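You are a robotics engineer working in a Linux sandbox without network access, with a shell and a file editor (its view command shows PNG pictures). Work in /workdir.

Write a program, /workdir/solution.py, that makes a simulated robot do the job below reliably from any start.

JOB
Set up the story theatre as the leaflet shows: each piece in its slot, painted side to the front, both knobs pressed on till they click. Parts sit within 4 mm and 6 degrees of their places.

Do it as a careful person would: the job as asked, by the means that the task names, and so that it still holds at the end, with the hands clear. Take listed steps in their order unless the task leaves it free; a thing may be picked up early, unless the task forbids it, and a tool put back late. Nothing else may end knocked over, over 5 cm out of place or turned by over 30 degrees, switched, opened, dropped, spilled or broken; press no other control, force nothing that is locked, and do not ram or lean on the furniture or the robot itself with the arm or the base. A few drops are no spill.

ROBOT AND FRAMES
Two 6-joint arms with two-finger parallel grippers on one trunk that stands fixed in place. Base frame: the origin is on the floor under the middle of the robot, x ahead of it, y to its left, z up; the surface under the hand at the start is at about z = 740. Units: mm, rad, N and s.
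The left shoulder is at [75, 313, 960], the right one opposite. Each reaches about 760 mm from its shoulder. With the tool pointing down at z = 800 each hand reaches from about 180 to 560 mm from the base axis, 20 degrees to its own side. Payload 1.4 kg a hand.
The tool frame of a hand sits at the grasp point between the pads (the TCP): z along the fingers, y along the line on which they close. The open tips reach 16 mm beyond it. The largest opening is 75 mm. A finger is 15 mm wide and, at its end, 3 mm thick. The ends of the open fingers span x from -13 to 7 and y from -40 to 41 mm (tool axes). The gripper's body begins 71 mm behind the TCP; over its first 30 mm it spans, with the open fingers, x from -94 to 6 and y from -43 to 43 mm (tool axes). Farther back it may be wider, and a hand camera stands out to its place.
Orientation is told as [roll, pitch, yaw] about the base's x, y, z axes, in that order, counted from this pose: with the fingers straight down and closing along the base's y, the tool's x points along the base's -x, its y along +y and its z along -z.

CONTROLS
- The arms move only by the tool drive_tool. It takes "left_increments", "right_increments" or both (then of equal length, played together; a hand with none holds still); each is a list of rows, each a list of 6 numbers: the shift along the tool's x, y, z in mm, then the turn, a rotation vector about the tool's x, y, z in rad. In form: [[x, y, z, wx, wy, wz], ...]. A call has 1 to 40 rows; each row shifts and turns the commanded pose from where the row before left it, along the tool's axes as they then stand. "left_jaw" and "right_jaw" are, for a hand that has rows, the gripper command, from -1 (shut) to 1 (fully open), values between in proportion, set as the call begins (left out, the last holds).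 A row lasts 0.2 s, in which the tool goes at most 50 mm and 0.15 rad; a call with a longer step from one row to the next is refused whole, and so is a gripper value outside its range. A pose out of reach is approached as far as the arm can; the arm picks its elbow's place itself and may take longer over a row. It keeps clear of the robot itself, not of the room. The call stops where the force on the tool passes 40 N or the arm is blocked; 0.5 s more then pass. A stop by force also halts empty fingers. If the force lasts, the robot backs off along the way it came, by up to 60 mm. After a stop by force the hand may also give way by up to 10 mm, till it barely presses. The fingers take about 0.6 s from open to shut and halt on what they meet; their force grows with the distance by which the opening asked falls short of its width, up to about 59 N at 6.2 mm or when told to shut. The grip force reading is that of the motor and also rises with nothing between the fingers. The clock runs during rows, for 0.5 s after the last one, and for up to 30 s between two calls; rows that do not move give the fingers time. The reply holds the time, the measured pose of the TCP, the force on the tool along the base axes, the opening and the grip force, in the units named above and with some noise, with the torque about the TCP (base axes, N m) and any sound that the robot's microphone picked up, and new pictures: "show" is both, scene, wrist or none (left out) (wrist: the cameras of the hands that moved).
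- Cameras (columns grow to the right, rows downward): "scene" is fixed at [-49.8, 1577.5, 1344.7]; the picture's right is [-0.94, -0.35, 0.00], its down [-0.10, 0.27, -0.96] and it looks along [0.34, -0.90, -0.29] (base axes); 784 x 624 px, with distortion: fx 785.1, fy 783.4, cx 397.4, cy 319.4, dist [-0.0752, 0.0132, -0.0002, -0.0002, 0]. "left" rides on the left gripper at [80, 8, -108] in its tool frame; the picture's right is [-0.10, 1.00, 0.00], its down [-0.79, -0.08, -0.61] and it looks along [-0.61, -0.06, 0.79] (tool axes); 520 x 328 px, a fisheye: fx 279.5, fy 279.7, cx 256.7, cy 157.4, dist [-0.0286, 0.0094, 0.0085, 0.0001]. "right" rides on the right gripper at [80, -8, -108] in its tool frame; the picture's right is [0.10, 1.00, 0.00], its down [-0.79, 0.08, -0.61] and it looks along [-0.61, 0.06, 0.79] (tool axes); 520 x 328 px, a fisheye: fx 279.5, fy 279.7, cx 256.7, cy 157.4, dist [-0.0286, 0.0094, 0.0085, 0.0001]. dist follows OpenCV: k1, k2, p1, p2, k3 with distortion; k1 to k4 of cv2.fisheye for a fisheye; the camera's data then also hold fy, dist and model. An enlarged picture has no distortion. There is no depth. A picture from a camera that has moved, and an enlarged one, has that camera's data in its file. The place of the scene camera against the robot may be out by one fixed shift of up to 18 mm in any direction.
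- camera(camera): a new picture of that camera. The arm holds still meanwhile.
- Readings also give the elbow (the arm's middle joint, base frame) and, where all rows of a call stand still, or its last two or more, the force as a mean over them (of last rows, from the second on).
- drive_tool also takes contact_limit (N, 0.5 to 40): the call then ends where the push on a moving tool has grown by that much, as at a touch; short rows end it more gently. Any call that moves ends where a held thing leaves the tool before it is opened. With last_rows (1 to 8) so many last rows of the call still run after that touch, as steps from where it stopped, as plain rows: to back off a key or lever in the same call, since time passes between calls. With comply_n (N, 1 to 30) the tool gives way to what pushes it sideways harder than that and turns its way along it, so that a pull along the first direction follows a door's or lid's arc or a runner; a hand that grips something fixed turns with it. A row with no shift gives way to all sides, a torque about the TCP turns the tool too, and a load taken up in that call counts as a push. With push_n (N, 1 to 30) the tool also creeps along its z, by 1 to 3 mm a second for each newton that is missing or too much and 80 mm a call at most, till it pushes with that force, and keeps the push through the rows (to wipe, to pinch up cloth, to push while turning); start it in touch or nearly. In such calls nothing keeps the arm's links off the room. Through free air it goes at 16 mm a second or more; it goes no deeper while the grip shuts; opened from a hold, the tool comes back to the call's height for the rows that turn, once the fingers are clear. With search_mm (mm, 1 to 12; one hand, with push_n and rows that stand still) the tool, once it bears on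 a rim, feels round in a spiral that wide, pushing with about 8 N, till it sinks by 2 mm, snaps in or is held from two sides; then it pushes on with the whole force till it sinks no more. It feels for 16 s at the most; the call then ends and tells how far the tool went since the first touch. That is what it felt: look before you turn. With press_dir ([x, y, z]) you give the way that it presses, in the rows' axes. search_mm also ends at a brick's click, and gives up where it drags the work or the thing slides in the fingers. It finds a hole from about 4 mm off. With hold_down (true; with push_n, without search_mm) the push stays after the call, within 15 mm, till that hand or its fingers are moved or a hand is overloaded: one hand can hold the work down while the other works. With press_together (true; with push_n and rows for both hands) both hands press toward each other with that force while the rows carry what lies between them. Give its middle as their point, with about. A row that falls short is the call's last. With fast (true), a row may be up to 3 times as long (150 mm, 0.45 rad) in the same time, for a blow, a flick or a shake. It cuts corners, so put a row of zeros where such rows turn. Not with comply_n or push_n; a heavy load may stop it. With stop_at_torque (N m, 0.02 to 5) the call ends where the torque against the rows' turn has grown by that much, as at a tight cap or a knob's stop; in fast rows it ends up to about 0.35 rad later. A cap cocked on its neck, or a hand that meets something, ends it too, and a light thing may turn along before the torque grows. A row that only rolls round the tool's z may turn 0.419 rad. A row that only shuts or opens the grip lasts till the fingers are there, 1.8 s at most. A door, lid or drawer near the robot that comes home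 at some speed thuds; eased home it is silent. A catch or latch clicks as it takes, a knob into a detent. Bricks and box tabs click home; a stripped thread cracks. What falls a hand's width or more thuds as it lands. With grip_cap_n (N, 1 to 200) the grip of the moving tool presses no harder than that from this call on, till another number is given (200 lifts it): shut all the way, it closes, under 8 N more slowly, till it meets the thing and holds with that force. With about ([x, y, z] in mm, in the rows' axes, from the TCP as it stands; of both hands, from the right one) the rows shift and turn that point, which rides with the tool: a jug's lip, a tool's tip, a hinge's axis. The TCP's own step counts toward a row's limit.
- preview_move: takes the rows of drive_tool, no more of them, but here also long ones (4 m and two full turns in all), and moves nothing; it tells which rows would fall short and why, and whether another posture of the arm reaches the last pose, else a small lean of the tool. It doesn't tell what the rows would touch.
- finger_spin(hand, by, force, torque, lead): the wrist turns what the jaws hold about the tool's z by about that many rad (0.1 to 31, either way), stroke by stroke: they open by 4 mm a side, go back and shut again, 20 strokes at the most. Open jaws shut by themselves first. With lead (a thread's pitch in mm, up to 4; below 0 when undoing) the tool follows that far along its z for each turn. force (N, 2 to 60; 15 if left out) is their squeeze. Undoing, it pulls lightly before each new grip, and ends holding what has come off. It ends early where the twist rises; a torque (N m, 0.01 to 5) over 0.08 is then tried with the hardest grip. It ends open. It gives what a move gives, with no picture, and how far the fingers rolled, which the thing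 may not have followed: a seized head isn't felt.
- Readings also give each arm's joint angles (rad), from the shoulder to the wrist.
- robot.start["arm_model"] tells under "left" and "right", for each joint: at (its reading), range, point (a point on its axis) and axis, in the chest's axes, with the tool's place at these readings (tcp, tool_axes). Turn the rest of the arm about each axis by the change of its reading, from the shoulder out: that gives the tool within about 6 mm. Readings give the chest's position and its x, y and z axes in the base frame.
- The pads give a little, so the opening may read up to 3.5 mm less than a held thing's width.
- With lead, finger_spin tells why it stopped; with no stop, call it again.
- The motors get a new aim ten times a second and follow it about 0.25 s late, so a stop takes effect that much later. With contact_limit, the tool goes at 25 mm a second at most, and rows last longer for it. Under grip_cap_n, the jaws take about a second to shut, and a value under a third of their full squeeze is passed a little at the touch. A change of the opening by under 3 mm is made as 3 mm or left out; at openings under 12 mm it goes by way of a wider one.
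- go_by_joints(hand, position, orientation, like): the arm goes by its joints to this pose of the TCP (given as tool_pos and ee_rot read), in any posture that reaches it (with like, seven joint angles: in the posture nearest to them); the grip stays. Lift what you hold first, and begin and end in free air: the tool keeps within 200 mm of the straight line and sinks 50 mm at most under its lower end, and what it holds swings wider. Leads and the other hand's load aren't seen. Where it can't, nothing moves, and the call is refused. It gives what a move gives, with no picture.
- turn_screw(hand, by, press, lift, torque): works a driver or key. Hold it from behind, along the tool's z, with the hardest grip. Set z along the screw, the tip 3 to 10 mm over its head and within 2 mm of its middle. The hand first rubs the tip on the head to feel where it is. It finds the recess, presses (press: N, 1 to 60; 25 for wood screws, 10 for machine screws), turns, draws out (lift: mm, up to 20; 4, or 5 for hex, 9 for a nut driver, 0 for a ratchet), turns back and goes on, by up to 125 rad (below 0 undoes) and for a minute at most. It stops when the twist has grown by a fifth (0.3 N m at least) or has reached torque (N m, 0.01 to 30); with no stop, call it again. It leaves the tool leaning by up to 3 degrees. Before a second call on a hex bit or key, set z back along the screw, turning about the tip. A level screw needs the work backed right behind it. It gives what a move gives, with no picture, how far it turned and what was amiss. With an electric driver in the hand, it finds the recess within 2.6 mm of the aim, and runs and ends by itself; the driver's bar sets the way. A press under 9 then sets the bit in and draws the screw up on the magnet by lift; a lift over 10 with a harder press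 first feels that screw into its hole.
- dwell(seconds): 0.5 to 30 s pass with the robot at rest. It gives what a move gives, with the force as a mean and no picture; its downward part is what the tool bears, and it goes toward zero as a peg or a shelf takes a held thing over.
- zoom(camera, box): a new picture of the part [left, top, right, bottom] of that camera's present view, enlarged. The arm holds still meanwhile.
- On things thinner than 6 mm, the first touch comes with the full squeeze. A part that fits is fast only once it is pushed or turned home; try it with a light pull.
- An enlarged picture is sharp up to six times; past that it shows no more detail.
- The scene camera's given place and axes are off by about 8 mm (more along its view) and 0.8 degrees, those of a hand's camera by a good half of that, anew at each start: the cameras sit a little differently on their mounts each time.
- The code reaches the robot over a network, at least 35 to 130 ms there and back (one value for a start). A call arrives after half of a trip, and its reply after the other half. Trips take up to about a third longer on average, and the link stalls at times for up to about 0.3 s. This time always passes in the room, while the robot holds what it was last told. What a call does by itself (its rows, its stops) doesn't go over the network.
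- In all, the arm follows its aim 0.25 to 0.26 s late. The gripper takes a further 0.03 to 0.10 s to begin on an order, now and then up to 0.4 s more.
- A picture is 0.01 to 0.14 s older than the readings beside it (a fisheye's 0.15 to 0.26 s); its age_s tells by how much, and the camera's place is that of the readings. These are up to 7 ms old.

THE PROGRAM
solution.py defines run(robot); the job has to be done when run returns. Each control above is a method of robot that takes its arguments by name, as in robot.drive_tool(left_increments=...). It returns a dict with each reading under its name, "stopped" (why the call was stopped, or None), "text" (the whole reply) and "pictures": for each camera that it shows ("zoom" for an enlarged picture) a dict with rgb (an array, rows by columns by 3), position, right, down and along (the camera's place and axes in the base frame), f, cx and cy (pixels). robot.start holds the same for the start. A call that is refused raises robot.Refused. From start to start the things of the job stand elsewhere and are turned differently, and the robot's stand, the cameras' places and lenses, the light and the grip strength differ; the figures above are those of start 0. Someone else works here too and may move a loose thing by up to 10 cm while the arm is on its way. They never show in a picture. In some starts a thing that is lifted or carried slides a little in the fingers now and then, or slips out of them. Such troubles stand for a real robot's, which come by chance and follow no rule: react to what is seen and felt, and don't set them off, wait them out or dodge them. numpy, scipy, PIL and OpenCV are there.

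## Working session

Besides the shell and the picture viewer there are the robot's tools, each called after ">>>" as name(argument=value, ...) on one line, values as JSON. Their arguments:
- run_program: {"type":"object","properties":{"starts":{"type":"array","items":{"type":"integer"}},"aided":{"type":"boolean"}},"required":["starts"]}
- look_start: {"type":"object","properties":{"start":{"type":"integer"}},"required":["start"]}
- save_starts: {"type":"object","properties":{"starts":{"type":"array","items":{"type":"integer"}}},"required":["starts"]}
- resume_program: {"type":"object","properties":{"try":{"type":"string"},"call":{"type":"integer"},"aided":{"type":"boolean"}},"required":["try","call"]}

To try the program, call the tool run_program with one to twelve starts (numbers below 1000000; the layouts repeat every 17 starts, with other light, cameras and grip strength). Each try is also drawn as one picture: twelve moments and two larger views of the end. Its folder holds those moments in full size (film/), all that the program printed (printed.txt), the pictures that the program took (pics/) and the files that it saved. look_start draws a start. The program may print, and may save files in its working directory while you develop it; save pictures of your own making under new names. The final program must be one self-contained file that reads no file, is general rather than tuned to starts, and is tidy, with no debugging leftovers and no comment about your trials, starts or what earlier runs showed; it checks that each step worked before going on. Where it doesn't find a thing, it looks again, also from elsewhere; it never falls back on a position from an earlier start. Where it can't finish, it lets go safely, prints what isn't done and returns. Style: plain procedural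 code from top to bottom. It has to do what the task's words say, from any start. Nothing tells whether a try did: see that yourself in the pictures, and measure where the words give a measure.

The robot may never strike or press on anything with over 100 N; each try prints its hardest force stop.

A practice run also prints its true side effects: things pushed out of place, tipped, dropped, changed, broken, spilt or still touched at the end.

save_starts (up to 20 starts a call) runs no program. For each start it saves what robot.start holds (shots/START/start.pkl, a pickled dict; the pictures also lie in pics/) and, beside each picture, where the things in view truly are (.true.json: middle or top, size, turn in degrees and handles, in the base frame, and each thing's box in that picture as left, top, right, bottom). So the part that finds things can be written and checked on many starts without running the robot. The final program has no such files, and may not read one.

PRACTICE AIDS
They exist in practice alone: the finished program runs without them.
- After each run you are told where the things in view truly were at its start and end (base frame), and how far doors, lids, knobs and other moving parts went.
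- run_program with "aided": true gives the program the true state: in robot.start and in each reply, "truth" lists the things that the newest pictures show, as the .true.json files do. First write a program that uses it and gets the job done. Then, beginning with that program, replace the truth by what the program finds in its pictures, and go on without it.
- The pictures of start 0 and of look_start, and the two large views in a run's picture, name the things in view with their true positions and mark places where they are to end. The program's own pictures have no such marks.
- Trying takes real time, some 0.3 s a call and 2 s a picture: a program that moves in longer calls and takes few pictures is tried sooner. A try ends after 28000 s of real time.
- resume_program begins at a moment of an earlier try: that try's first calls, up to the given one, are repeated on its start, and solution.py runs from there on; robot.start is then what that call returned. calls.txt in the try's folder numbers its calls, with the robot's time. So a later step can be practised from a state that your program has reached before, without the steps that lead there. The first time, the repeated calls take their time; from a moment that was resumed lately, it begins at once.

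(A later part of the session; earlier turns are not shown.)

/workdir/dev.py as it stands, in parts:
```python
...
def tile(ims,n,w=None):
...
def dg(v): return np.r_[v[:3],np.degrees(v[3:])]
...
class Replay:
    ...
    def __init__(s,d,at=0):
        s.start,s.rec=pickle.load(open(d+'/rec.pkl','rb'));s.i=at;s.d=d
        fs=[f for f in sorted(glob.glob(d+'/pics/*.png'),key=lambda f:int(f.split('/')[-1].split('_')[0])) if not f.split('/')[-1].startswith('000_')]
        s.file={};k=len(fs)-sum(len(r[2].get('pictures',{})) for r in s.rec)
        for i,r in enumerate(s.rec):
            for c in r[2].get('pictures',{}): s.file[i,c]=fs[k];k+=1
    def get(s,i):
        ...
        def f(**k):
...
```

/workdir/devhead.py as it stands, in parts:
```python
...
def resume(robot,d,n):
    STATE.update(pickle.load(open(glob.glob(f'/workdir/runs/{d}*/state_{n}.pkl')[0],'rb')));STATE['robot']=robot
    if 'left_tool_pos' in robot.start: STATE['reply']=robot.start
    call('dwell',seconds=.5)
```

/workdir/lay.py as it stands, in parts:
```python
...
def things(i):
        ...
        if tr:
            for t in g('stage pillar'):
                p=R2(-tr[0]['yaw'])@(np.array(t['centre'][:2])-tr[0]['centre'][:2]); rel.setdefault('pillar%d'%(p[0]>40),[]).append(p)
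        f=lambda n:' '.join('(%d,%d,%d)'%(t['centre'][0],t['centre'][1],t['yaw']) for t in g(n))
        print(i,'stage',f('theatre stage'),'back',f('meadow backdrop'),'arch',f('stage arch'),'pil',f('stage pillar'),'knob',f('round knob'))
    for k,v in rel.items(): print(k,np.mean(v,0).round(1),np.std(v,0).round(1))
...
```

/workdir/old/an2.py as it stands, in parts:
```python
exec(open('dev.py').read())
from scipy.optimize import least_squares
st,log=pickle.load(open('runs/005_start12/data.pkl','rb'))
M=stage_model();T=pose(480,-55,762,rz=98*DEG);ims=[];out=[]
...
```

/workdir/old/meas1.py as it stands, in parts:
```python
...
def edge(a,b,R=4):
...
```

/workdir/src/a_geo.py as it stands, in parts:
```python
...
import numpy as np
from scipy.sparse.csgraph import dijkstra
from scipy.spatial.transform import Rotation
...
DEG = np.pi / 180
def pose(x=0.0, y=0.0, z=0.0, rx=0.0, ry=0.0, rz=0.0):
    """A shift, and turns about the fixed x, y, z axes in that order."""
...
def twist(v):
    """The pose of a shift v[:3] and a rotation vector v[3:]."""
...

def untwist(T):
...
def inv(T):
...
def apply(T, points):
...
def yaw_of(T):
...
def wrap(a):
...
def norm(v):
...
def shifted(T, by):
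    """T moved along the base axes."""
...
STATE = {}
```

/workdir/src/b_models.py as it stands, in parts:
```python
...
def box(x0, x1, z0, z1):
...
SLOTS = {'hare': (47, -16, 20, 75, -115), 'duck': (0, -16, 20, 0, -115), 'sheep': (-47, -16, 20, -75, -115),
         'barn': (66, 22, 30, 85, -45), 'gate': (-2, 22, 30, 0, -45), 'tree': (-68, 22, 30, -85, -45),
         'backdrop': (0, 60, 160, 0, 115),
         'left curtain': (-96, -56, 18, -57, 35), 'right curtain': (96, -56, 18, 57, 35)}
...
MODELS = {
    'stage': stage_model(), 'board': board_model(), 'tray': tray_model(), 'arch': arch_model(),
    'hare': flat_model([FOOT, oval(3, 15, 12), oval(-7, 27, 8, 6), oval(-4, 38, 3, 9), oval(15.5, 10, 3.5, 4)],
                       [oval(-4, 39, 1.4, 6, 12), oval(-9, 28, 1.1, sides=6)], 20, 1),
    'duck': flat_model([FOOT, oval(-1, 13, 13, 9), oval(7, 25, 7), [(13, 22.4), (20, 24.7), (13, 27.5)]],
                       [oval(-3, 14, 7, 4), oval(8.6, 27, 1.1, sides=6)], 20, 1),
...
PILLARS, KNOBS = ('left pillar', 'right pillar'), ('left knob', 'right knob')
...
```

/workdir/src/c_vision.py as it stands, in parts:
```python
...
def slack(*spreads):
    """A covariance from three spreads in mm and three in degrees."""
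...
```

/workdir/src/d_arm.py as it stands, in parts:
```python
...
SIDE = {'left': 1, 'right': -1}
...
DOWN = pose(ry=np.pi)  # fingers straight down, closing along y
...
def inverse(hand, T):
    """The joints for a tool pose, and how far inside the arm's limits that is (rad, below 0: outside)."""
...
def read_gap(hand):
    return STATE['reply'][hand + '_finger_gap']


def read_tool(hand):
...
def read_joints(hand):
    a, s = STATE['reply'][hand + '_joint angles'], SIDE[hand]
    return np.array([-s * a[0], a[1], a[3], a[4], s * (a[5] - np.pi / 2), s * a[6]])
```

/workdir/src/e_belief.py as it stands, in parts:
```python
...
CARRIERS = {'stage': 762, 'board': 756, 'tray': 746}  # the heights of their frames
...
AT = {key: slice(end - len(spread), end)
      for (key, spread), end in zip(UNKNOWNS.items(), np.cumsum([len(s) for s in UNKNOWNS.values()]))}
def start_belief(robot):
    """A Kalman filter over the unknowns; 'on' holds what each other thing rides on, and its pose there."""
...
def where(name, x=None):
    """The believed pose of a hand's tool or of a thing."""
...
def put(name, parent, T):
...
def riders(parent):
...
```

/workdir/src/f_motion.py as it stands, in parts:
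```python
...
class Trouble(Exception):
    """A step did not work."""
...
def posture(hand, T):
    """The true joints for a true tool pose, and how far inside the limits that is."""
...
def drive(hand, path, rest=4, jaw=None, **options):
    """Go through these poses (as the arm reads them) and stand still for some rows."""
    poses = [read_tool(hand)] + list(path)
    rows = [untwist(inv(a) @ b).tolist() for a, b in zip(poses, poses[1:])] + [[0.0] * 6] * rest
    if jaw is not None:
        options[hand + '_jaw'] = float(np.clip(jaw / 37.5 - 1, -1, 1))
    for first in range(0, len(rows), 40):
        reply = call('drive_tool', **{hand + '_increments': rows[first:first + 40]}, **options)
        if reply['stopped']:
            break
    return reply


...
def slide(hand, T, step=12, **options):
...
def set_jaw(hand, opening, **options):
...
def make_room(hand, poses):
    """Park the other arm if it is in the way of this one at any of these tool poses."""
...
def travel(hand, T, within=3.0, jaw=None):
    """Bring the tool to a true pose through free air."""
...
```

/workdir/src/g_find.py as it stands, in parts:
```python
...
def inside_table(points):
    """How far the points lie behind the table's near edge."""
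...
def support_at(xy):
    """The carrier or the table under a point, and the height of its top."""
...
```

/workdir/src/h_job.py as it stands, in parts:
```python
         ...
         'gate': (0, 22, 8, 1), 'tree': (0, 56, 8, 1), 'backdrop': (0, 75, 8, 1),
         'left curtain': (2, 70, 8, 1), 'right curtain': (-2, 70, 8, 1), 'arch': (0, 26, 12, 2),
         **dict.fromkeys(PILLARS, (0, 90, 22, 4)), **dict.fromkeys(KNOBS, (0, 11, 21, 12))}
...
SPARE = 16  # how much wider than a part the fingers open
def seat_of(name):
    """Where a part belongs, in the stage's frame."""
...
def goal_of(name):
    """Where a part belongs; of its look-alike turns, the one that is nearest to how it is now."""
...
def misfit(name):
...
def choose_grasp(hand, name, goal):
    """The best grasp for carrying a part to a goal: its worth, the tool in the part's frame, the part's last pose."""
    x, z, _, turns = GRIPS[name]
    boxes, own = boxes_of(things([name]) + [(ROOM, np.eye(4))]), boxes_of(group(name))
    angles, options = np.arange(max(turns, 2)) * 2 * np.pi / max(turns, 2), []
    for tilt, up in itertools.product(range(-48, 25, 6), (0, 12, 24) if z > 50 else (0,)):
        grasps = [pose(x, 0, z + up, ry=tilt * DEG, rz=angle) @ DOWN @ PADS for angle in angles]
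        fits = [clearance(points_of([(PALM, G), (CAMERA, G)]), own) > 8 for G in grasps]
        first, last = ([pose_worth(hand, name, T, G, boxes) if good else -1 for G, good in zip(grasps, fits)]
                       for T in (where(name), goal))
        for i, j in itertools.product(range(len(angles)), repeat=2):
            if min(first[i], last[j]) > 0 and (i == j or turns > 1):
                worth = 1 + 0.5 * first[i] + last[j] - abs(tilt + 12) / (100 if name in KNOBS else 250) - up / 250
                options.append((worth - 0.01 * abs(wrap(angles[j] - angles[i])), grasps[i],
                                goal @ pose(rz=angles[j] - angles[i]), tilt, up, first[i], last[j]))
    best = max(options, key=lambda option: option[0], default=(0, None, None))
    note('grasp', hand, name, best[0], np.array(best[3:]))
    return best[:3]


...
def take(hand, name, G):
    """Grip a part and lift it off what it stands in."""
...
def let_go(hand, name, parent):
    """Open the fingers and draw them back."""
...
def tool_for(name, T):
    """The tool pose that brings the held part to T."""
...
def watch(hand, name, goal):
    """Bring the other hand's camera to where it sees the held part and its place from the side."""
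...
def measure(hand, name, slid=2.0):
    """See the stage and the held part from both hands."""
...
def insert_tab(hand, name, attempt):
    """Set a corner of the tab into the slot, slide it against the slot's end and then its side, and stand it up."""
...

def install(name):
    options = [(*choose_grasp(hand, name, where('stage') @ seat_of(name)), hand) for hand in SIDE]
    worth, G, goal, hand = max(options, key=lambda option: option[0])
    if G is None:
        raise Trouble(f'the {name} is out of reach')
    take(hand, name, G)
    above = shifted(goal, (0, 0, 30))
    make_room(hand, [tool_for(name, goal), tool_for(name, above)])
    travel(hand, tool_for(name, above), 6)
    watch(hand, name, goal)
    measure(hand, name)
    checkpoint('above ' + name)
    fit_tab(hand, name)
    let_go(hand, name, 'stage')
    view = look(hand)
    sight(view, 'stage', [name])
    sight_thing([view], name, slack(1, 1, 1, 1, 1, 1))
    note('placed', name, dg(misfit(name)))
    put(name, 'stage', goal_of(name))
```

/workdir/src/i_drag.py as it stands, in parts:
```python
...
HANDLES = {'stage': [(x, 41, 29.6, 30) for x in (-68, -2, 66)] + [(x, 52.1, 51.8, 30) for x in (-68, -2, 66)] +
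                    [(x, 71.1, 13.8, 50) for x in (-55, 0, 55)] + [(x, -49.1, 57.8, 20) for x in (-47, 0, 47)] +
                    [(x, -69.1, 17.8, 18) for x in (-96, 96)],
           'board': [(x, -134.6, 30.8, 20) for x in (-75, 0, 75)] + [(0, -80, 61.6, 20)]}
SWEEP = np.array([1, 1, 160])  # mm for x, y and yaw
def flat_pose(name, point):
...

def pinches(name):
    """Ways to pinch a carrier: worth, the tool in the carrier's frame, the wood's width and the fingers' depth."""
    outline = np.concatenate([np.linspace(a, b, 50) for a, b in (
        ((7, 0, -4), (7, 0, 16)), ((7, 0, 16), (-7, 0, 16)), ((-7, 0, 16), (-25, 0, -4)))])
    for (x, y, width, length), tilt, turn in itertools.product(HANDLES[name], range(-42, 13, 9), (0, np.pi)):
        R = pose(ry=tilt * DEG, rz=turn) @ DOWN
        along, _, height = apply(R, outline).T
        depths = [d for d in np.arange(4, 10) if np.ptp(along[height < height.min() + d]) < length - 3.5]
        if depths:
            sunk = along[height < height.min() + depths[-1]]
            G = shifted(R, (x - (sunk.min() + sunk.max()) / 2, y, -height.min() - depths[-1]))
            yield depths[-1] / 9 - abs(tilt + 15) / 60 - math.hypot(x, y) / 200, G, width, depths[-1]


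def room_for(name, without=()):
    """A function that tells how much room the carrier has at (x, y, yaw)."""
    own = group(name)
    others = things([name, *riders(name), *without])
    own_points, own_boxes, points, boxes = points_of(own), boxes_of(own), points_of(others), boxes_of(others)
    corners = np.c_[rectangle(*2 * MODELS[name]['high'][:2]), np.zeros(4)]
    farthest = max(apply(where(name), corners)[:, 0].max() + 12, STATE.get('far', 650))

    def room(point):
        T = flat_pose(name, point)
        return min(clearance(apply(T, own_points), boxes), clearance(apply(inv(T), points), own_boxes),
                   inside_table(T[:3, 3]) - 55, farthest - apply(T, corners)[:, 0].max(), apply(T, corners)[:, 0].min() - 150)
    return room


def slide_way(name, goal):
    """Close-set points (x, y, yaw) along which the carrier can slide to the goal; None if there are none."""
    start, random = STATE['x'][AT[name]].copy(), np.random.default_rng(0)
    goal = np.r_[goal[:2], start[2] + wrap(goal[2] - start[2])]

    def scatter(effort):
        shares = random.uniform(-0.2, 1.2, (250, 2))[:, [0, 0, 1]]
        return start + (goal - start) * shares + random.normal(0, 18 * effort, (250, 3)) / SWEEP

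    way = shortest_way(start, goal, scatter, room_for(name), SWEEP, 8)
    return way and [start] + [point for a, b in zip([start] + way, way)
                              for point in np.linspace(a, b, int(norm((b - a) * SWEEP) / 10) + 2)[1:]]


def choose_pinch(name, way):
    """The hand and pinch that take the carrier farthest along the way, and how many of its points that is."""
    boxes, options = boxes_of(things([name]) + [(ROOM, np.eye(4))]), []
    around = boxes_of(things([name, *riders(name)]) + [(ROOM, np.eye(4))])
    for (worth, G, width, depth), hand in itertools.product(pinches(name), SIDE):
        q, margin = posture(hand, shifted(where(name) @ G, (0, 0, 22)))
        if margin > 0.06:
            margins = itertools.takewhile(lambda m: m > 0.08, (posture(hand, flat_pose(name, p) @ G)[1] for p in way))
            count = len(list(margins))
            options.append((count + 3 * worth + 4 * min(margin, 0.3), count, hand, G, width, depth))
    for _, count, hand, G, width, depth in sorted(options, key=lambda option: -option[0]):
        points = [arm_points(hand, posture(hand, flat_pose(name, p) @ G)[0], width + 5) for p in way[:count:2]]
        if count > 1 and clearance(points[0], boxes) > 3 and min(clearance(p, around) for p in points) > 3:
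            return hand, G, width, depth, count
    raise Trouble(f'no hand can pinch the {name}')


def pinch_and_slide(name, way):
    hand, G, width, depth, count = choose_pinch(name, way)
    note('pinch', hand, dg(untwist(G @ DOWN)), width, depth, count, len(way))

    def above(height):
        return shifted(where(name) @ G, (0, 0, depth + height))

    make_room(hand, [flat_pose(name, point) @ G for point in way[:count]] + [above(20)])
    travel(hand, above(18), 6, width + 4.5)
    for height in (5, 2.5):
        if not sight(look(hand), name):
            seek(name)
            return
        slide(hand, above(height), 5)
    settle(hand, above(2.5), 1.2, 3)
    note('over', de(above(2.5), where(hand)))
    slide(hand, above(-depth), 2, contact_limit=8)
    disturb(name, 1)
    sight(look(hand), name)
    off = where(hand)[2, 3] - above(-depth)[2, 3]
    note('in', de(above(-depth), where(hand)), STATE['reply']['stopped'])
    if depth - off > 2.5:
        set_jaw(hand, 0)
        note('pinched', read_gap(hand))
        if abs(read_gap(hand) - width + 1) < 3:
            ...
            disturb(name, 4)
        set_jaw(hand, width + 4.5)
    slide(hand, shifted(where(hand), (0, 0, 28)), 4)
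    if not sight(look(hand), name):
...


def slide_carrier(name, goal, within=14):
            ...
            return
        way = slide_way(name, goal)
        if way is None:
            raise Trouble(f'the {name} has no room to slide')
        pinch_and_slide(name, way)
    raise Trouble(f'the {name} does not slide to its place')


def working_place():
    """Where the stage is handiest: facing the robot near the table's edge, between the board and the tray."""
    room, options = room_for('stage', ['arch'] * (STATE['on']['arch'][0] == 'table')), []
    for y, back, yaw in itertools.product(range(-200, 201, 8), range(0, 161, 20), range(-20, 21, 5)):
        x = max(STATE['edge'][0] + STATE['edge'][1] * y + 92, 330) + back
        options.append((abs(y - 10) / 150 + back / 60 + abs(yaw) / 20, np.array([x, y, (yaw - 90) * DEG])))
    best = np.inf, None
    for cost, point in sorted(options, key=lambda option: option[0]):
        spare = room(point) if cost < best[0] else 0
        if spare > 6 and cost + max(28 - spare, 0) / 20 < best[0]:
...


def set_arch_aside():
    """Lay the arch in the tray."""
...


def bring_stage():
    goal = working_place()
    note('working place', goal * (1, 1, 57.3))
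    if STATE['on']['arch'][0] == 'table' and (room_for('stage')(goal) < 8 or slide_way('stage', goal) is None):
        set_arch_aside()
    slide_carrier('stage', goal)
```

View /workdir/start0/pics/000_scene.png

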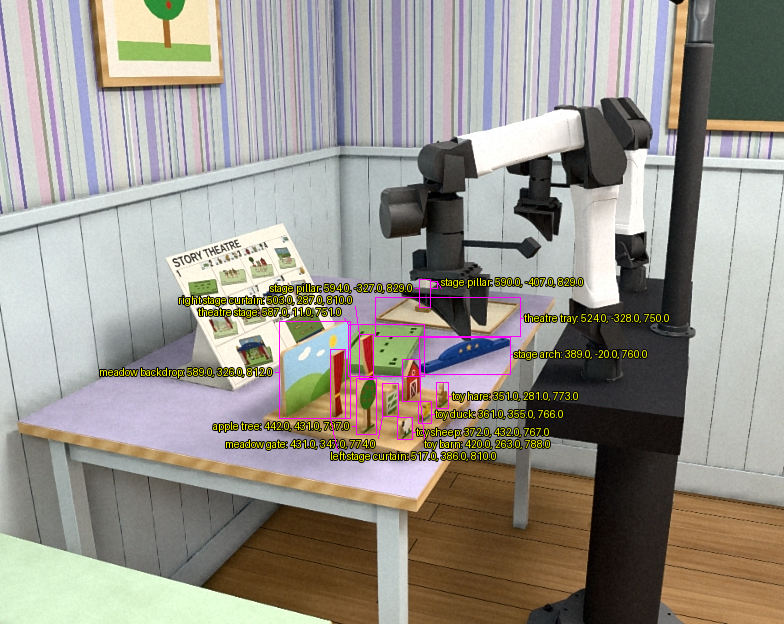

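```bash
cd /workdir && python3 - <<'E'
import re
s=open('src/i_drag.py').read()
a=s.index('def room_for');b=s.index('def choose_pinch')
new='''def room_for(name, without=()):
    """A function that tells, for rows of (x, y, yaw), the carrier's room toward each neighbour and each limit."""
    half = MODELS[name]['high'][:2]
    others = [(apply(where(other), (MODELS[other]['high'] + MODELS[other]['low']) / 2)[:2], where(other)[:2, :2].T,
               (MODELS[other]['high'] - MODELS[other]['low'])[:2] / 2)
              for other in sorted(STATE['found']) + riders('table') if other != name and other not in without]
    farthest = max(where(name)[0, 3] + np.abs(where(name)[0, :2]) @ half + 25, 660)

    def room(points):
        c, s = np.cos(points[:, 2]), np.sin(points[:, 2])
        axes = np.array([[c, s], [-s, c]]).transpose(2, 0, 1)
        reach = np.abs(axes[:, :, 0]) @ half
        gaps = [inside_table(points) - 40, farthest - points[:, 0] - reach, points[:, 0] - reach - 140]
        for middle, its_axes, its_half in others:
            way, shares = points[:, :2] - middle, np.abs(axes @ its_axes.T)
            gaps.append(np.c_[np.abs((axes @ way[:, :, None])[..., 0]) - half - shares @ its_half,
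                              np.abs(way @ its_axes.T) - its_half - half @ shares].max(1))
        return np.array(gaps)
    return room


def slide_way(name, goal, without=()):
    """Close-set points (x, y, yaw) along which the carrier can slide to the goal, and the least room on the way."""
    start, room, options = STATE['x'][AT[name]] * SWEEP, room_for(name, without), []
    turn = wrap(goal[2] - start[2] / SWEEP[2])

    def strain(inner, end):
        way = np.r_[[start], inner.reshape(-1, 3), [end]]
        cramped = np.maximum(25 - room(np.r_[way, (way[1:] + way[:-1]) / 2] / SWEEP), 0)
        return np.r_[np.diff(way, axis=0).ravel(), cramped.ravel() ** 2 / 8]

    for by, ahead in itertools.product((turn, turn - 2 * np.pi * np.sign(turn))[:1 + (abs(turn) > 2)], (0, 120)):
        end, shares = np.r_[goal[:2], start[2] + by * SWEEP[2]], np.linspace(0, 1, 16)[1:-1, None]
        guess = start + (end - start) * shares - np.sin(np.pi * shares) * (ahead, 0, 0)
        found = least_squares(strain, guess.ravel(), args=(end,), max_nfev=60)
        options.append((found.cost, np.r_[[start], found.x.reshape(-1, 3), [end]]))
    way = min(options, key=lambda option: option[0])[1]
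    along = np.r_[0, np.cumsum(norm(np.diff(way, axis=0)))]
    way = np.array([np.interp(np.linspace(0, along[-1], int(along[-1] / 10) + 2), along, w) for w in way.T]).T / SWEEP
    return way, room(way).min()


'''
s=s[:a]+new+s[b:]
s=s.replace('''        way = slide_way(name, goal)
        if way is None:
            raise Trouble(f'the {name} has no room to slide')
''','''        way, room = slide_way(name, goal)
        note('way', name, len(way), room)
        if room < -15:
            raise Trouble(f'the {name} has no room to slide')
''')
a=s.index('def working_place');b=s.index('def set_arch_aside')
s=s[:a]+'''def working_place():
    """Where the stage is handiest: facing the robot near the table's edge, between the board and the tray."""
    y, back, yaw = np.array(list(itertools.product(range(-200, 201, 4), range(0, 161, 10), range(-20, 21, 4)))).T
    points = np.c_[np.maximum(STATE['edge'][0] + STATE['edge'][1] * y + 92, 330) + back, y, (yaw - 90) * DEG]
    cramped = np.maximum(25 - room_for('stage', ['arch'])(points).min(0), 0)
    return points[np.argmin(np.abs(y - 10) / 150 + back / 60 + np.abs(yaw) / 20 + (cramped / 18) ** 2)]


'''+s[b:]
s=s.replace('''(room_for('stage')(goal) < 8 or slide_way('stage', goal) is None)''','''slide_way('stage', goal)[1] < slide_way('stage', goal, ['arch'])[1] - 5''')
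open('src/i_drag.py','w').write(s)
s=open('src/a_geo.py').read()
s=s.replace("from scipy.sparse","from scipy.optimize import least_squares\nfrom scipy.sparse")
open('src/a_geo.py','w').write(s)
E
cat > fake.py <<'E'
"""Kinematic stand-in for the robot: no vision, no physics. Tests the planners."""
exec(open('/workdir/dev.py').read())
import lay,sys,traceback
VERB=[0]
def note(*a):
    if VERB[0]: print('  ',*[np.round(x,2) if isinstance(x,float) else x for x in a if not isinstance(x,dict)])
def de(A,B): return dg(untwist(inv(A)@B))
def checkpoint(t): pass
def forces(h): return 0
class Fake:
    class Refused(Exception): pass
    def __init__(s,i):
        s.start=pickle.load(open(f'/workdir/shots/{i%17}/start.pkl','rb'));s.r={k:v for k,v in s.start.items() if k!='pictures'};s.calls=0;s.pics=0;s.t=0;s.short=0
    def drive_tool(s,**k):
        s.calls+=1;r=dict(s.r);r['stopped']=None
        for h in SIDE:
            if h+'_increments' in k:
                T=pose(*r[h+'_tool_pos'],*r[h+'_ee_rot'])@DOWN
                assert len(k[h+'_increments'])<=40
                for row in k[h+'_increments']:
                    assert norm(row[:3])<=50 and norm(row[3:])<=.15,row
                    T=T@twist(np.array(row));s.t+=.2
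                q,m=inverse(h,T)
                if m<0: s.short+=1;note('SHORT',h,m)
                sd=SIDE[h]
                r[h+'_tool_pos']=T[:3,3].tolist();r[h+'_ee_rot']=Rotation.from_matrix((T@inv(DOWN))[:3,:3]).as_euler('xyz').tolist()
                r[h+'_joint angles']=[-sd*q[0],q[1],0,q[2],q[3],sd*q[4]+np.pi/2,sd*q[5]]
                if h+'_jaw' in k:
                    g=(k[h+'_jaw']+1)*37.5;r[h+'_finger_gap']=g if g>0 else r[h+'_finger_gap']-(SPARE if STATE.get('mode')!='pinch' else 4.5)-.7
        s.r=r;return r
    def dwell(s,**k): return s.r
def look(hand,points=None):
    STATE['robot'].pics+=1;return dict(hand=hand)
def sight(*a,**k): return True
def sight_thing(*a,**k): return True
_ps=pinch_and_slide
def pinch_and_slide(*a,**k):
    STATE['mode']='pinch'
    try: return _ps(*a,**k)
    finally: STATE['mode']=None
def setup(i,jitter=0):
    rb=Fake(i);STATE.clear();start_belief(rb);rng=np.random.default_rng(i)
    T=lay.things(i%17);g=lambda n:[t for t in T if t['name']==n]
    P=lambda t,z:pose(*t['centre'][:2],z,rz=t['yaw']*DEG)
    pl=sorted(g('stage pillar'),key=lambda t:-t['centre'][1])[0]
    W={'stage':P(g('theatre stage')[0],0),'board':P(g('meadow backdrop')[0],0)@pose(0,-115),'tray':P(pl,0)@pose(5,-70)}
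    for n,X in W.items(): STATE['x'][AT[n]]=*X[:2,3],yaw_of(X);STATE['found'].add(n)
    for name,(_,_,_,x,y) in SLOTS.items(): STATE['on'][name]=('board',pose(x,y))
    STATE['on'].update(zip(PILLARS,[('tray',pose(x,70,14)) for x in (-5,75)]))
    for n,t in zip(('arch',*KNOBS),g('stage arch')+sorted(g('round knob'),key=lambda t:-t['centre'][1])):
        par,z=support_at(t['centre'][:2]);put(n,par,P(t,z))
    STATE['edge']=(min(apply(where(n),MODELS[n]['points'])[:,0].min() for n in (*CARRIERS,'arch'))-28,0)
    return rb
def plan_picture(ways=()):
    im=np.full((560,1300,3),255,np.uint8);f=lambda p:np.int32(np.c_[650-p[:,1],760-p[:,0]])
    def R(n,T,c): cv2.polylines(im,[f(apply(T,np.c_[box(MODELS[n]['low'][0],MODELS[n]['high'][0],MODELS[n]['low'][1],MODELS[n]['high'][1]),np.zeros(4)]))],True,c,2)
    for n,w in ways:
        for p in w[::4]: R(n,flat_pose(n,p),(0,200,0))
    for n in list(STATE['found'])+list(STATE['on']): R(n,where(n),(0,0,0))
    cv2.line(im,(0,int(760-STATE['edge'][0])),(1300,int(760-STATE['edge'][0])),(0,0,255),2)
    return im
E
cat > t1.py <<'E'
exec(open('fake.py').read())
ims=[]
for i in range(17):
    setup(i);t=time.time();g=working_place();w,r=slide_way('stage',g,['arch']);r2=slide_way('stage',g)[1]
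    print(i,round(STATE['edge'][0]),g*(1,1,57.3),len(w),round(r,1),round(r2,1),round(time.time()-t,1))
    ims.append(plan_picture([('stage',w)]))
cv2.imwrite('v/a.png',tile(ims,3,430))
E
python3 t1.py
```

```text
0 280 [372.49   8.   -90.01] 23 25.0 -117.9 0.2
1 145 [330.   -88.   -90.01] 27 22.0 22.0 0.2
2 240 [332.3   36.   -90.01] 22 23.1 -42.3 0.3
3 142 [330.    32.   -90.01] 25 22.0 22.0 0.2
4 280 [372.23 -64.   -90.01] 28 15.9 -16.0 0.4
5 249 [340.62   8.   -90.01] 41 31.6 31.6 0.1
6 183 [330.   -24.   -90.01] 36 21.5 21.5 0.3
7 215 [330.    48.   -90.01] 35 14.3 14.3 0.6
8 295 [386.77 -32.   -90.01] 41 9.0 -90.1 0.6
9 253 [344.56  52.   -90.01] 35 22.9 -60.4 0.4
10 192 [330.    84.   -90.01] 37 21.2 21.2 0.3
11 320 [572.27  80.   -90.01] 33 -5.6 -5.6 0.7
12 325 [416.86 -44.   -90.01] 50 19.7 19.7 0.3
13 180 [330.   -56.   -90.01] 37 21.8 21.8 0.3
14 237 [330.     8.   -90.01] 26 13.6 13.6 0.2
15 290 [381.56  12.   -90.01] 54 20.3 20.3 0.4
16 250 [341.93  72.   -90.01] 52 14.1 14.1 0.4
```

View /workdir/v/a.png

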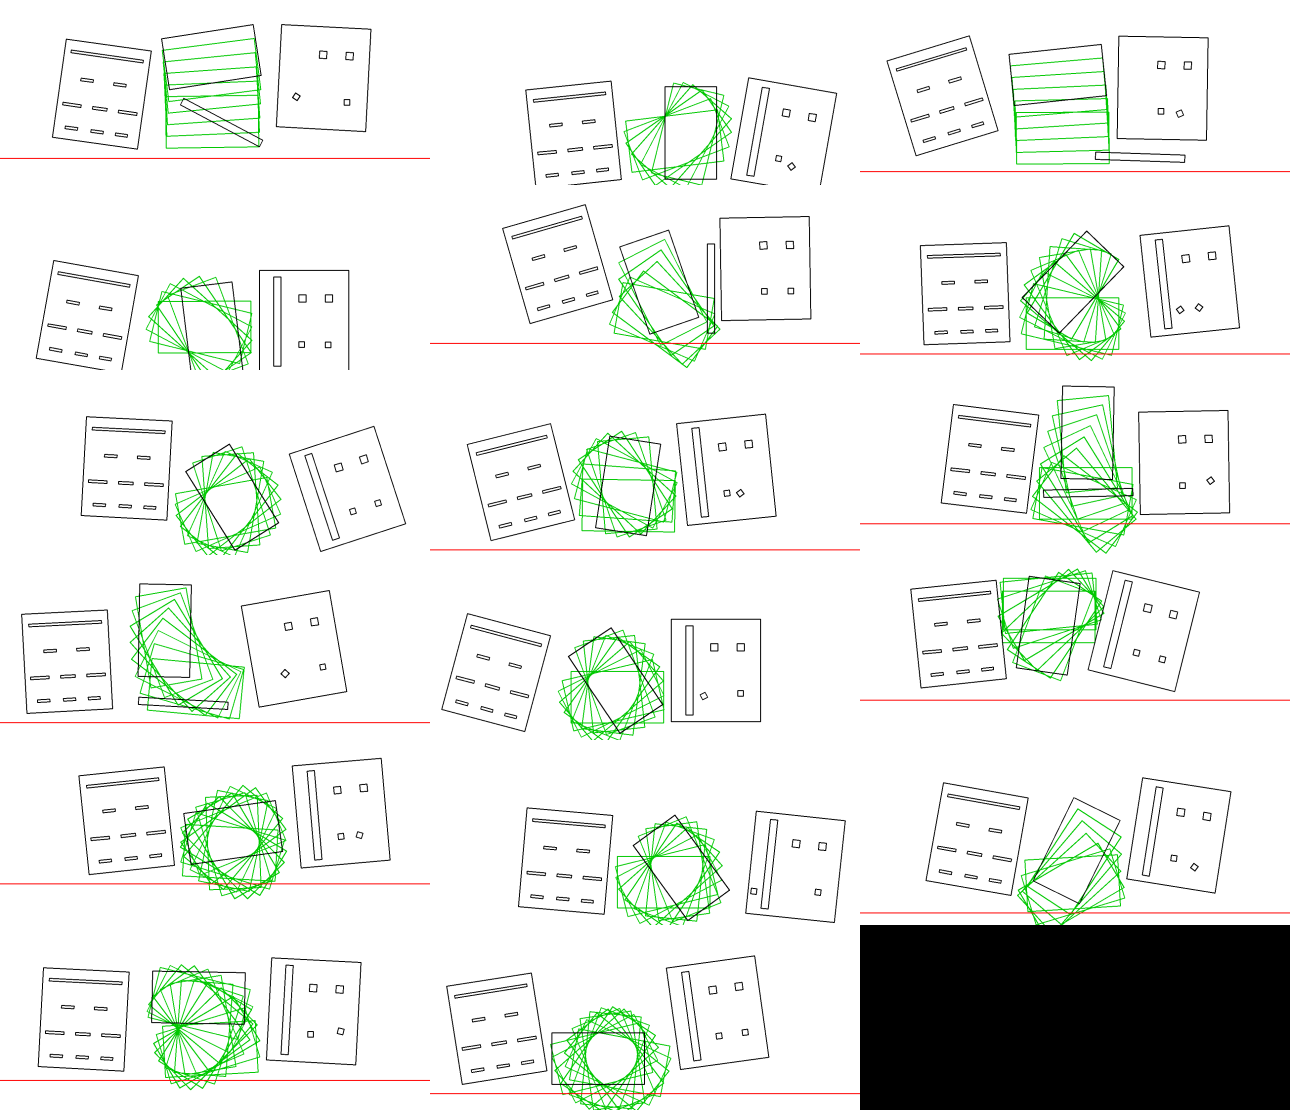

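```bash
cd /workdir && cat > t2.py <<'E'
exec(open('fake.py').read())
LAST=[0]
def note(*a):
    if a[0]=='grasp': LAST[0]=a[4]
for i in range(int(sys.argv[1]),17,2):
    setup(i);t=time.time();g=working_place()
    if i==11: g=np.array([412,60,-90*DEG])
    STATE['x'][AT['stage']]=g
    if STATE['on']['arch'][0]=='table': STATE['on']['arch']=('tray',pose(-90,0,0,rz=90*DEG))
    out=[]
    for name in list(SLOTS)+list(PILLARS)+['arch']+list(KNOBS):
        o=''
        for hand in SIDE:
            w,G,goal=choose_grasp(hand,name,where('stage')@seat_of(name))
            if G is not None: o+=f'{hand[0]}{LAST[0][0]:.0f}/{min(LAST[0][2:])*100:.0f}'
        out.append(''.join(x[:2] for x in name.split())+':'+(o or 'XXX'))
        STATE['on'][name]=('stage',seat_of(name))
    print(i,np.round(g[:2]),' '.join(out),round(time.time()-t),flush=True)
E
(python3 t2.py 0 > /tmp/o0 & python3 t2.py 1 > /tmp/o1; wait; cat /tmp/o0 /tmp/o1 | sort -n)
```

```text
0 [372.   8.] ha:l-12/45r-48/40 du:l6/45 sh:l12/26 ba:l-12/45r-48/21 ga:l-6/38 tr:l-6/17 ba:XXX lecu:l0/34 ricu:l-12/35 lepi:r-24/45 ripi:r-24/41 ar:r-12/45 lekn:r-18/19 rikn:r-12/39 1
1 [330. -88.] ha:l-18/44r-12/45 du:l-12/44r-18/37 sh:l-12/42r-36/45 ba:l-24/42r-12/43 ga:l-12/44r-30/43 tr:l-12/45 ba:l-24/45 lecu:l-12/45 ricu:l-24/45r-30/12 lepi:r-12/45 ripi:r-12/45 ar:r-12/45 lekn:r-12/39 rikn:r-12/39 1
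2 [332.  36.] ha:l-12/45 du:l-12/44 sh:l-12/44 ba:l-12/45 ga:l-12/44 tr:l-12/44 ba:XXX lecu:l-12/31 ricu:l-12/35 lepi:r-24/45 ripi:r-18/45 ar:r-12/45 lekn:r-18/16 rikn:r-12/39 1
3 [330.  32.] ha:l-6/37r-48/41 du:l12/24 sh:XXX ba:l-6/45r-48/42 ga:l0/21 tr:l12/18 ba:l-6/31 lecu:l6/19 ricu:l-6/40 lepi:r-18/45 ripi:r-12/45 ar:l-48/45r-12/45 lekn:r-18/20 rikn:r-12/39 1
4 [372. -64.] ha:l-18/44r-48/35 du:l-12/44 sh:l-12/45 ba:l-30/40 ga:l-12/44 tr:l-12/45 ba:XXX lecu:l-12/30 ricu:l-30/43 lepi:r-24/45 ripi:r-24/43 ar:r-12/45 lekn:r-18/38 rikn:r-12/39 1
5 [341.   8.] ha:l-12/45r-42/42 du:l-12/44 sh:l6/45 ba:l-12/45r-48/39 ga:l-12/44 tr:l6/45 ba:l0/18 lecu:l-12/41 ricu:l-12/45 lepi:r-18/45 ripi:r-18/45 ar:r-12/45 lekn:r-18/34 rikn:r-12/39 1
6 [330. -24.] ha:l-12/45r-30/43 du:l-12/44r-48/40 sh:l-6/45 ba:l-12/45r-42/45 ga:l-12/44 tr:l-6/45 ba:XXX lecu:l-12/36 ricu:l-12/42 lepi:r-12/45 ripi:r-12/45 ar:r-12/45 lekn:r-18/38 rikn:r-12/39 1
7 [330.  48.] ha:l-12/45r-48/30 du:l-12/44 sh:l-6/44 ba:l-12/45 ga:l-12/44 tr:l-6/44 ba:l-12/17 lecu:l-12/45 ricu:l-12/45 lepi:r-24/45 ripi:r-12/45 ar:l-48/19r-12/45 lekn:r24/20 rikn:r-12/39 1
8 [387. -32.] ha:l-12/45r-30/37 du:l-12/44r-48/35 sh:l0/45 ba:l-24/42r-42/45 ga:l-12/44 tr:l-6/40 ba:XXX lecu:l-6/27 ricu:l-18/30 lepi:r-18/45 ripi:r-18/45 ar:r-12/45 lekn:r-18/38 rikn:r-12/39 1
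9 [345.  52.] ha:l-12/41 du:l12/40 sh:l18/19 ba:l-12/45 ga:l-6/29 tr:l6/17 ba:XXX lecu:l-12/18 ricu:l-6/43 lepi:r-24/45 ripi:r-18/45 ar:l-48/19r-12/44 lekn:r24/16 rikn:r-12/39 1
10 [330.  84.] ha:l12/16 du:XXX sh:l12/23 ba:l0/18 ga:l18/16 tr:l0/24 ba:l6/18 lecu:l0/23 ricu:l0/19 lepi:r-30/42 ripi:r-12/45 ar:l-36/45r-18/45 lekn:l-18/22 rikn:r-12/39 1
11 [412.  60.] ha:l-12/45 du:l-12/44 sh:l-6/43 ba:l-12/45 ga:l-12/44 tr:l-12/39 ba:XXX lecu:XXX ricu:XXX lepi:r-36/45 ripi:r-24/45 ar:r-18/43 lekn:XXX rikn:r-12/39 1
12 [417. -44.] ha:l-18/44r-42/42 du:l-12/44r-48/14 sh:l-12/45 ba:l-30/40 ga:l-18/42 tr:l-12/45 ba:XXX lecu:l-12/21 ricu:l-30/33 lepi:r-30/45 ripi:r-36/45 ar:r-12/45 lekn:r-18/33 rikn:r-12/39 1
13 [330. -56.] ha:l-12/45r-18/44 du:l-12/44r-36/41 sh:l-12/41r-48/35 ba:l-18/45r-24/45 ga:l-12/44r-42/42 tr:l-12/41 ba:l-18/32 lecu:l-12/45 ricu:l-18/45 lepi:r-12/45 ripi:r-12/45 ar:r-12/45 lekn:r-12/39 rikn:r-12/39 1
14 [330.   8.] ha:l-12/45r-36/42 du:l-6/44r-48/15 sh:l18/42 ba:l-12/45r-42/45 ga:l-12/40 tr:l0/29 ba:XXX lecu:l-6/36 ricu:l-12/41 lepi:r-18/45 ripi:r-12/44 ar:r-12/45 lekn:r-18/38 rikn:r-12/39 1
15 [382.  12.] ha:l-12/45 du:l6/39 sh:l6/16 ba:l-12/45 ga:l-6/33 tr:l0/17 ba:XXX lecu:l0/30 ricu:l-12/32 lepi:r-24/45 ripi:r-18/43 ar:r-12/45 lekn:r-18/11 rikn:r-12/39 1
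16 [342.  72.] ha:l-12/45 du:l0/44 sh:l18/36 ba:l-12/45 ga:l-6/42 tr:l-6/20 ba:XXX lecu:l0/37 ricu:l-12/36 lepi:r-30/45 ripi:r-24/45 ar:l-48/22r-18/45 lekn:XXX rikn:r-12/39 1
```

```bash
cd /workdir && python3 - <<'E'
s=open('src/i_drag.py').read()
a=s.index('def pinches');b=s.index('def room_for')
s=s[:a]+'''def pinches(name):
    """Ways to pinch a carrier or a piece in it: worth, the tool in its frame, width, opening, the fingers' depth."""
    outline = np.concatenate([np.linspace(a, b, 50) for a, b in (
        ((7, 0, -4), (7, 0, 16)), ((7, 0, 16), (-7, 0, 16)), ((-7, 0, 16), (-25, 0, -4)))])
    for tilt, turn in itertools.product(range(-42, 13, 9), (0, np.pi)):
        R, worth = pose(ry=tilt * DEG, rz=turn) @ DOWN, -abs(tilt + 15) / 60
        along, _, height = apply(R, outline).T
        for x, y, width, length in HANDLES[name]:
            depths = [d for d in np.arange(4, 10) if np.ptp(along[height < height.min() + d]) < length - 3.5]
            if depths:
                sunk = along[height < height.min() + depths[-1]]
                G = shifted(R, (x - (sunk.min() + sunk.max()) / 2, y, -height.min() - depths[-1]))
                yield worth + depths[-1] / 9 - math.hypot(x, y) / 200, G, width, width + 4.5, depths[-1]
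        for piece in set(riders(name)) & {'hare', 'duck', 'gate'}:
            local = STATE['on'][piece][1]
            G = shifted(local @ R, (0, 0, 8 - height.min()))
            yield worth + 1 - norm(local[:2, 3]) / 200, G, 8, 8 + SPARE, MODELS[piece]['high'][2] - 8


'''+s[b:]
s=s.replace('''    for (worth, G, width, depth), hand in itertools.product(pinches(name), SIDE):
        q, margin = posture(hand, shifted(where(name) @ G, (0, 0, 22)))
''','''    for (worth, G, width, opening, depth), hand in itertools.product(pinches(name), SIDE):
        margin = posture(hand, shifted(where(name) @ G, (0, 0, depth + 18)))[1]
''').replace("count, hand, G, width, depth))","count, hand, G, width, opening, depth))").replace("for _, count, hand, G, width, depth in","for _, count, hand, G, width, opening, depth in")
s=s.replace("[0], width + 5)","[0], opening)").replace("return hand, G, width, depth, count","return hand, G, width, opening, depth, count").replace("hand, G, width, depth, count = choose","hand, G, width, opening, depth, count = choose").replace("6, width + 4.5)","6, opening)").replace("set_jaw(hand, width + 4.5)","set_jaw(hand, opening)")
s=s.replace("slide(hand, above(-depth), 2, contact_limit=8)","slide(hand, above(-depth), 3, contact_limit=8)").replace("(0, 0, 28)), 4)","(0, 0, depth + 20)), 4)")
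a=s.index('def working_place');b=s.index('def set_arch_aside')
s=s[:a]+'''def free_place(name, wish, give, without=()):
    """The place (x, y, yaw) with room round it that is nearest to the wish; give tells how little each number matters."""
    room = room_for(name, without)

    def strain(point):
        return np.r_[(point - wish) / give, np.maximum(25 - room(point[None])[:, 0], 0) / 8]

    return least_squares(strain, np.array(wish, float), x_scale=give).x


def working_place(name):
    """Where the stage or the board is handiest: facing the robot, near the table's edge."""
    y, behind, nearest, yaw = {'stage': (0, 92, 330, -90), 'board': (310, 62, 372, -85)}[name]
    wish = max(STATE['edge'][0] + STATE['edge'][1] * y + behind, nearest), y, yaw * DEG
    return free_place(name, wish, (8, 120, 12 * DEG), ['arch'])


'''+s[b:]
a=s.index('def bring_stage')
s=s[:a]+'''def bring_stage():
    """Turn the stage to face the robot and draw it near; the board and the arch give way if they must."""
    STATE.setdefault('board was', STATE['x'][AT['board']].copy())
    if slide_way('stage', working_place('stage'), ['arch'])[1] < 6:
        slide_carrier('board', STATE['board was'] + (0, 36, 0))
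    goal = working_place('stage')
    note('working place', goal * (1, 1, 57.3))
    if slide_way('stage', goal)[1] < min(slide_way('stage', goal, ['arch'])[1], 15) - 3:
        set_arch_aside()
    slide_carrier('stage', goal)


def put_board_back():
    slide_carrier('board', free_place('board', STATE['board was'], (10, 10, 8 * DEG)), 20)
'''
open('src/i_drag.py','w').write(s)
s=open('src/h_job.py').read()
a=s.index("def install")
s=s[:a]
s=s.replace('''    return best[:3]
''','''    STATE['ease'] = min(best[5:], default=0)
    return best[:3]
''')
open('src/h_job.py','w').write(s)
open('src/j_steps.py','w').write('''

# ---------------------------------------------------------------- the steps

def best_grasp(name):
    options = [(*choose_grasp(hand, name, where('stage') @ seat_of(name)), hand, STATE['ease']) for hand in SIDE]
    return max(options, key=lambda option: option[0])[1:]


def install(name):
    G, goal, hand, ease = best_grasp(name)
    if ease < 0.22 and STATE['on'][name][0] == 'board':
        slide_carrier('board', working_place('board'))
        G, goal, hand, ease = best_grasp(name)
    if G is None:
        raise Trouble(f'the {name} is out of reach')
    take(hand, name, G)
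    above = shifted(goal, (0, 0, 30))
    make_room(hand, [tool_for(name, goal), tool_for(name, above)])
    travel(hand, tool_for(name, above), 6)
    watch(hand, name, goal)
    measure(hand, name)
    checkpoint('above ' + name)
    fit_tab(hand, name)
    let_go(hand, name, 'stage')
    view = look(hand)
    sight(view, 'stage', [name])
    sight_thing([view], name, slack(1, 1, 1, 1, 1, 1))
    note('placed', name, dg(misfit(name)))
    put(name, 'stage', goal_of(name))
''')
s=open('fake.py').read()
s=s.replace("r[h+'_finger_gap']-(SPARE if STATE.get('mode')!='pinch' else 4.5)-.7","r[h+'_finger_gap']-(SPARE if STATE.get('mode')!='pinch' or abs(r[h+'_finger_gap']-24)<.01 else 4.5)-.7")
s+='''
def press(hand,force,moves=(),rest=4,**o):
    name=riders(hand)[0]
    return drive(hand,[read_tool(hand)@T for T in moves],rest)
def fit_tab(hand,name):
    if name in SLOTS or name in PILLARS: insert_tab(hand,name,0)
    slide(hand,tool_for(name,goal_of(name)))
'''
open('fake.py','w').write(s)
E
cat > t2.py <<'E'
exec(open('fake.py').read())
OUT=[]
def note(*a):
    if a[0]=='pinch': OUT.append(f'P({a[1][0]},{a[3]:.0f},{a[5]}/{a[6]})')
    if a[0]=='way': OUT.append(f'{a[1]}{a[3]:.0f}')
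    if a[0]=='corner': OUT.append(f'{a[2]:.0f}')
    if a[0]=='SHORT': OUT.append('SHORT')
for i in eval(sys.argv[1]):
    rb=setup(i);t=time.time();OUT.clear()
    try:
        bring_stage();OUT.append(str(np.round(STATE['x'][AT['stage']]*(1,1,57.3))))
        for name in list(SLOTS)+list(PILLARS):
            OUT.append(''.join(x[:2] for x in name.split()));install(name)
            if name=='right curtain': put_board_back();OUT.append(str(np.round((STATE['x'][AT['board']]-STATE['board was'])*(1,1,57.3))))
    except Trouble as e: OUT.append('XXX '+str(e))
    print(i,' '.join(OUT),'|',rb.calls,rb.pics,round(rb.t),round(time.time()-t),flush=True)
E
cat > par.sh <<'E'
export OMP_NUM_THREADS=1 OPENBLAS_NUM_THREADS=1
python3 $1 "range(0,17,2)" > /tmp/o0 2>&1 & python3 $1 "range(1,17,2)" > /tmp/o1 2>&1; wait; cat /tmp/o0 /tmp/o1 | sort -n -s
E
sh par.sh t2.py
```

```text
0 stage25 P(l,58,23/23) [372.  -0. -90.] ha 18 du 18 SHORT SHORT sh 18 ba 18 ga 18 SHORT tr board25 P(l,62,13/13) 18 SHORT ba 13 lecu 18 ricu 18 board24 P(l,62,13/13) [-2.  0.  2.] lepi 14 SHORT ripi 14 | 266 82 541 11
1 stage22 P(l,30,27/27) [330. -89. -89.] ha 18 du 18 sh 18 ba 18 ga 18 SHORT tr 18 ba 13 SHORT lecu 18 ricu 18 [0. 0. 0.] lepi 6 ripi 14 | 238 70 502 10
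2 stage25 P(l,58,22/22) [332.  38. -90.] ha 18 du 18 sh 18 ba 18 ga 18 tr 18 ba board25 P(l,62,13/13) 13 lecu 18 ricu 18 board22 P(l,62,13/13) [-5.  0. -5.] lepi XXX no room to tilt the left pillar | 229 74 449 8
3 stage22 P(r,30,26/26) [330.  31. -90.] ha 18 du 18 sh board25 P(l,8,8/8) 18 ba 18 ga 18 tr 18 ba 13 lecu 18 ricu 18 board25 P(l,62,8/8) [0. 0. 0.] lepi XXX the left hand has no clear way | 221 68 455 13
4 stage15 P(r,30,28/28) [372. -66. -90.] ha 18 SHORT du 18 sh 18 ba 18 SHORT SHORT ga 18 tr 18 SHORT ba board24 P(l,62,17/17) 13 lecu 18 ricu 18 board15 P(l,62,15/15) [-25.  -8. -16.] lepi 14 ripi 14 | 263 82 523 10
5 stage38 P(r,30,41/41) [341.   0. -90.] ha 18 du 18 sh 18 ba 18 SHORT ga 18 tr 18 ba board30 P(l,62,8/8) 13 SHORT lecu 18 ricu 18 board30 P(l,62,8/8) [0. 0. 0.] lepi 14 SHORT SHORT ripi 14 | 249 78 504 10
6 stage22 P(l,30,36/36) [330. -25. -90.] ha 18 du 18 sh 18 ba 18 SHORT SHORT ga 18 tr 18 ba board25 P(l,62,12/12) 13 SHORT lecu 18 ricu 18 board25 P(l,62,12/12) [ 0.  0. -0.] lepi XXX no room to tilt the left pillar | 219 70 434 10
7 stage14 P(r,30,35/35) [330.  48. -89.] ha 18 du 18 sh 18 ba 18 ga 18 tr 18 ba board24 P(l,62,8/8) 18 SHORT lecu 18 ricu 18 board24 P(l,62,8/8) [-0.  0. -0.] lepi XXX no room to tilt the left pillar | 219 70 440 10
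8 stage9 P(r,30,41/41) [386. -34. -89.] ha 18 du 18 sh 18 ba 18 ga 18 SHORT SHORT tr 18 ba board22 P(l,62,15/15) 13 lecu 18 ricu 18 board22 P(l,62,14/14) [-5.  3.  6.] lepi 14 SHORT ripi 14 | 262 82 534 11
9 stage24 P(r,52,35/35) [345.  53. -89.] ha 18 du 18 sh board25 P(l,8,13/13) 18 ba 18 ga 18 tr 18 ba 13 lecu 18 ricu 18 board25 P(l,62,13/13) [-0.  0.  0.] lepi 10 SHORT SHORT ripi 14 | 262 82 544 11
10 stage21 P(l,30,37/37) [330.  86. -90.] ha board25 P(l,8,10/10) 18 du 18 sh 18 ba 18 ga 18 tr 18 ba 18 SHORT lecu 18 ricu 18 board25 P(l,62,10/10) [ 0. -0.  0.] lepi XXX the left hand has no clear way | 219 68 449 13
11 board25 P(l,8,5/5) stage-0 P(l,58,40/40) [412. 103. -86.] ha 18 du 18 sh 18 ba 18 SHORT ga 18 tr 18 ba board2 P(l,62,16/16) 13 lecu 18 ricu 18 board-8 P(l,62,17/17) [-14.  18.  -6.] lepi 14 SHORT SHORT ripi 14 | 262 82 521 11
12 stage19 P(r,30,50/50) [417. -43. -90.] ha 18 du 18 sh 18 ba 13 ga 13 tr 18 ba board24 P(l,62,15/15) 13 lecu 18 ricu 18 board12 P(l,62,14/14) [-18. -10.  -6.] lepi 14 ripi 14 | 250 78 505 9
13 stage22 P(l,30,38/38) [330. -56. -91.] ha 18 du 18 sh 18 ba 18 SHORT SHORT ga 18 tr 18 ba 13 SHORT lecu 18 ricu 18 [0. 0. 0.] lepi 6 ripi 14 | 235 70 479 12
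14 stage14 P(l,30,26/26) [330.   8. -90.] ha 18 du 18 sh 18 ba 18 ga 18 tr 18 ba board25 P(l,62,11/11) 13 lecu 18 ricu 18 board25 P(l,62,11/11) [ 0.  0. -0.] lepi 6 ripi 14 | 251 78 507 11
15 stage20 P(l,30,54/54) [382.  10. -90.] ha 18 du 18 sh board25 P(l,8,15/15) 18 ba 13 SHORT ga 18 tr 18 ba 13 lecu 18 ricu 18 board25 P(l,62,15/15) [0. 0. 0.] lepi 14 SHORT SHORT ripi 14 | 255 78 536 12
16 stage14 P(l,30,52/52) [342.  70. -89.] ha 18 du 18 sh 18 ba 18 ga 18 tr board25 P(l,62,12/12) 18 ba 13 lecu 18 ricu 18 board25 P(l,62,12/12) [ 0. -0. -0.] lepi 14 SHORT SHORT ripi 14 | 251 78 518 10
```

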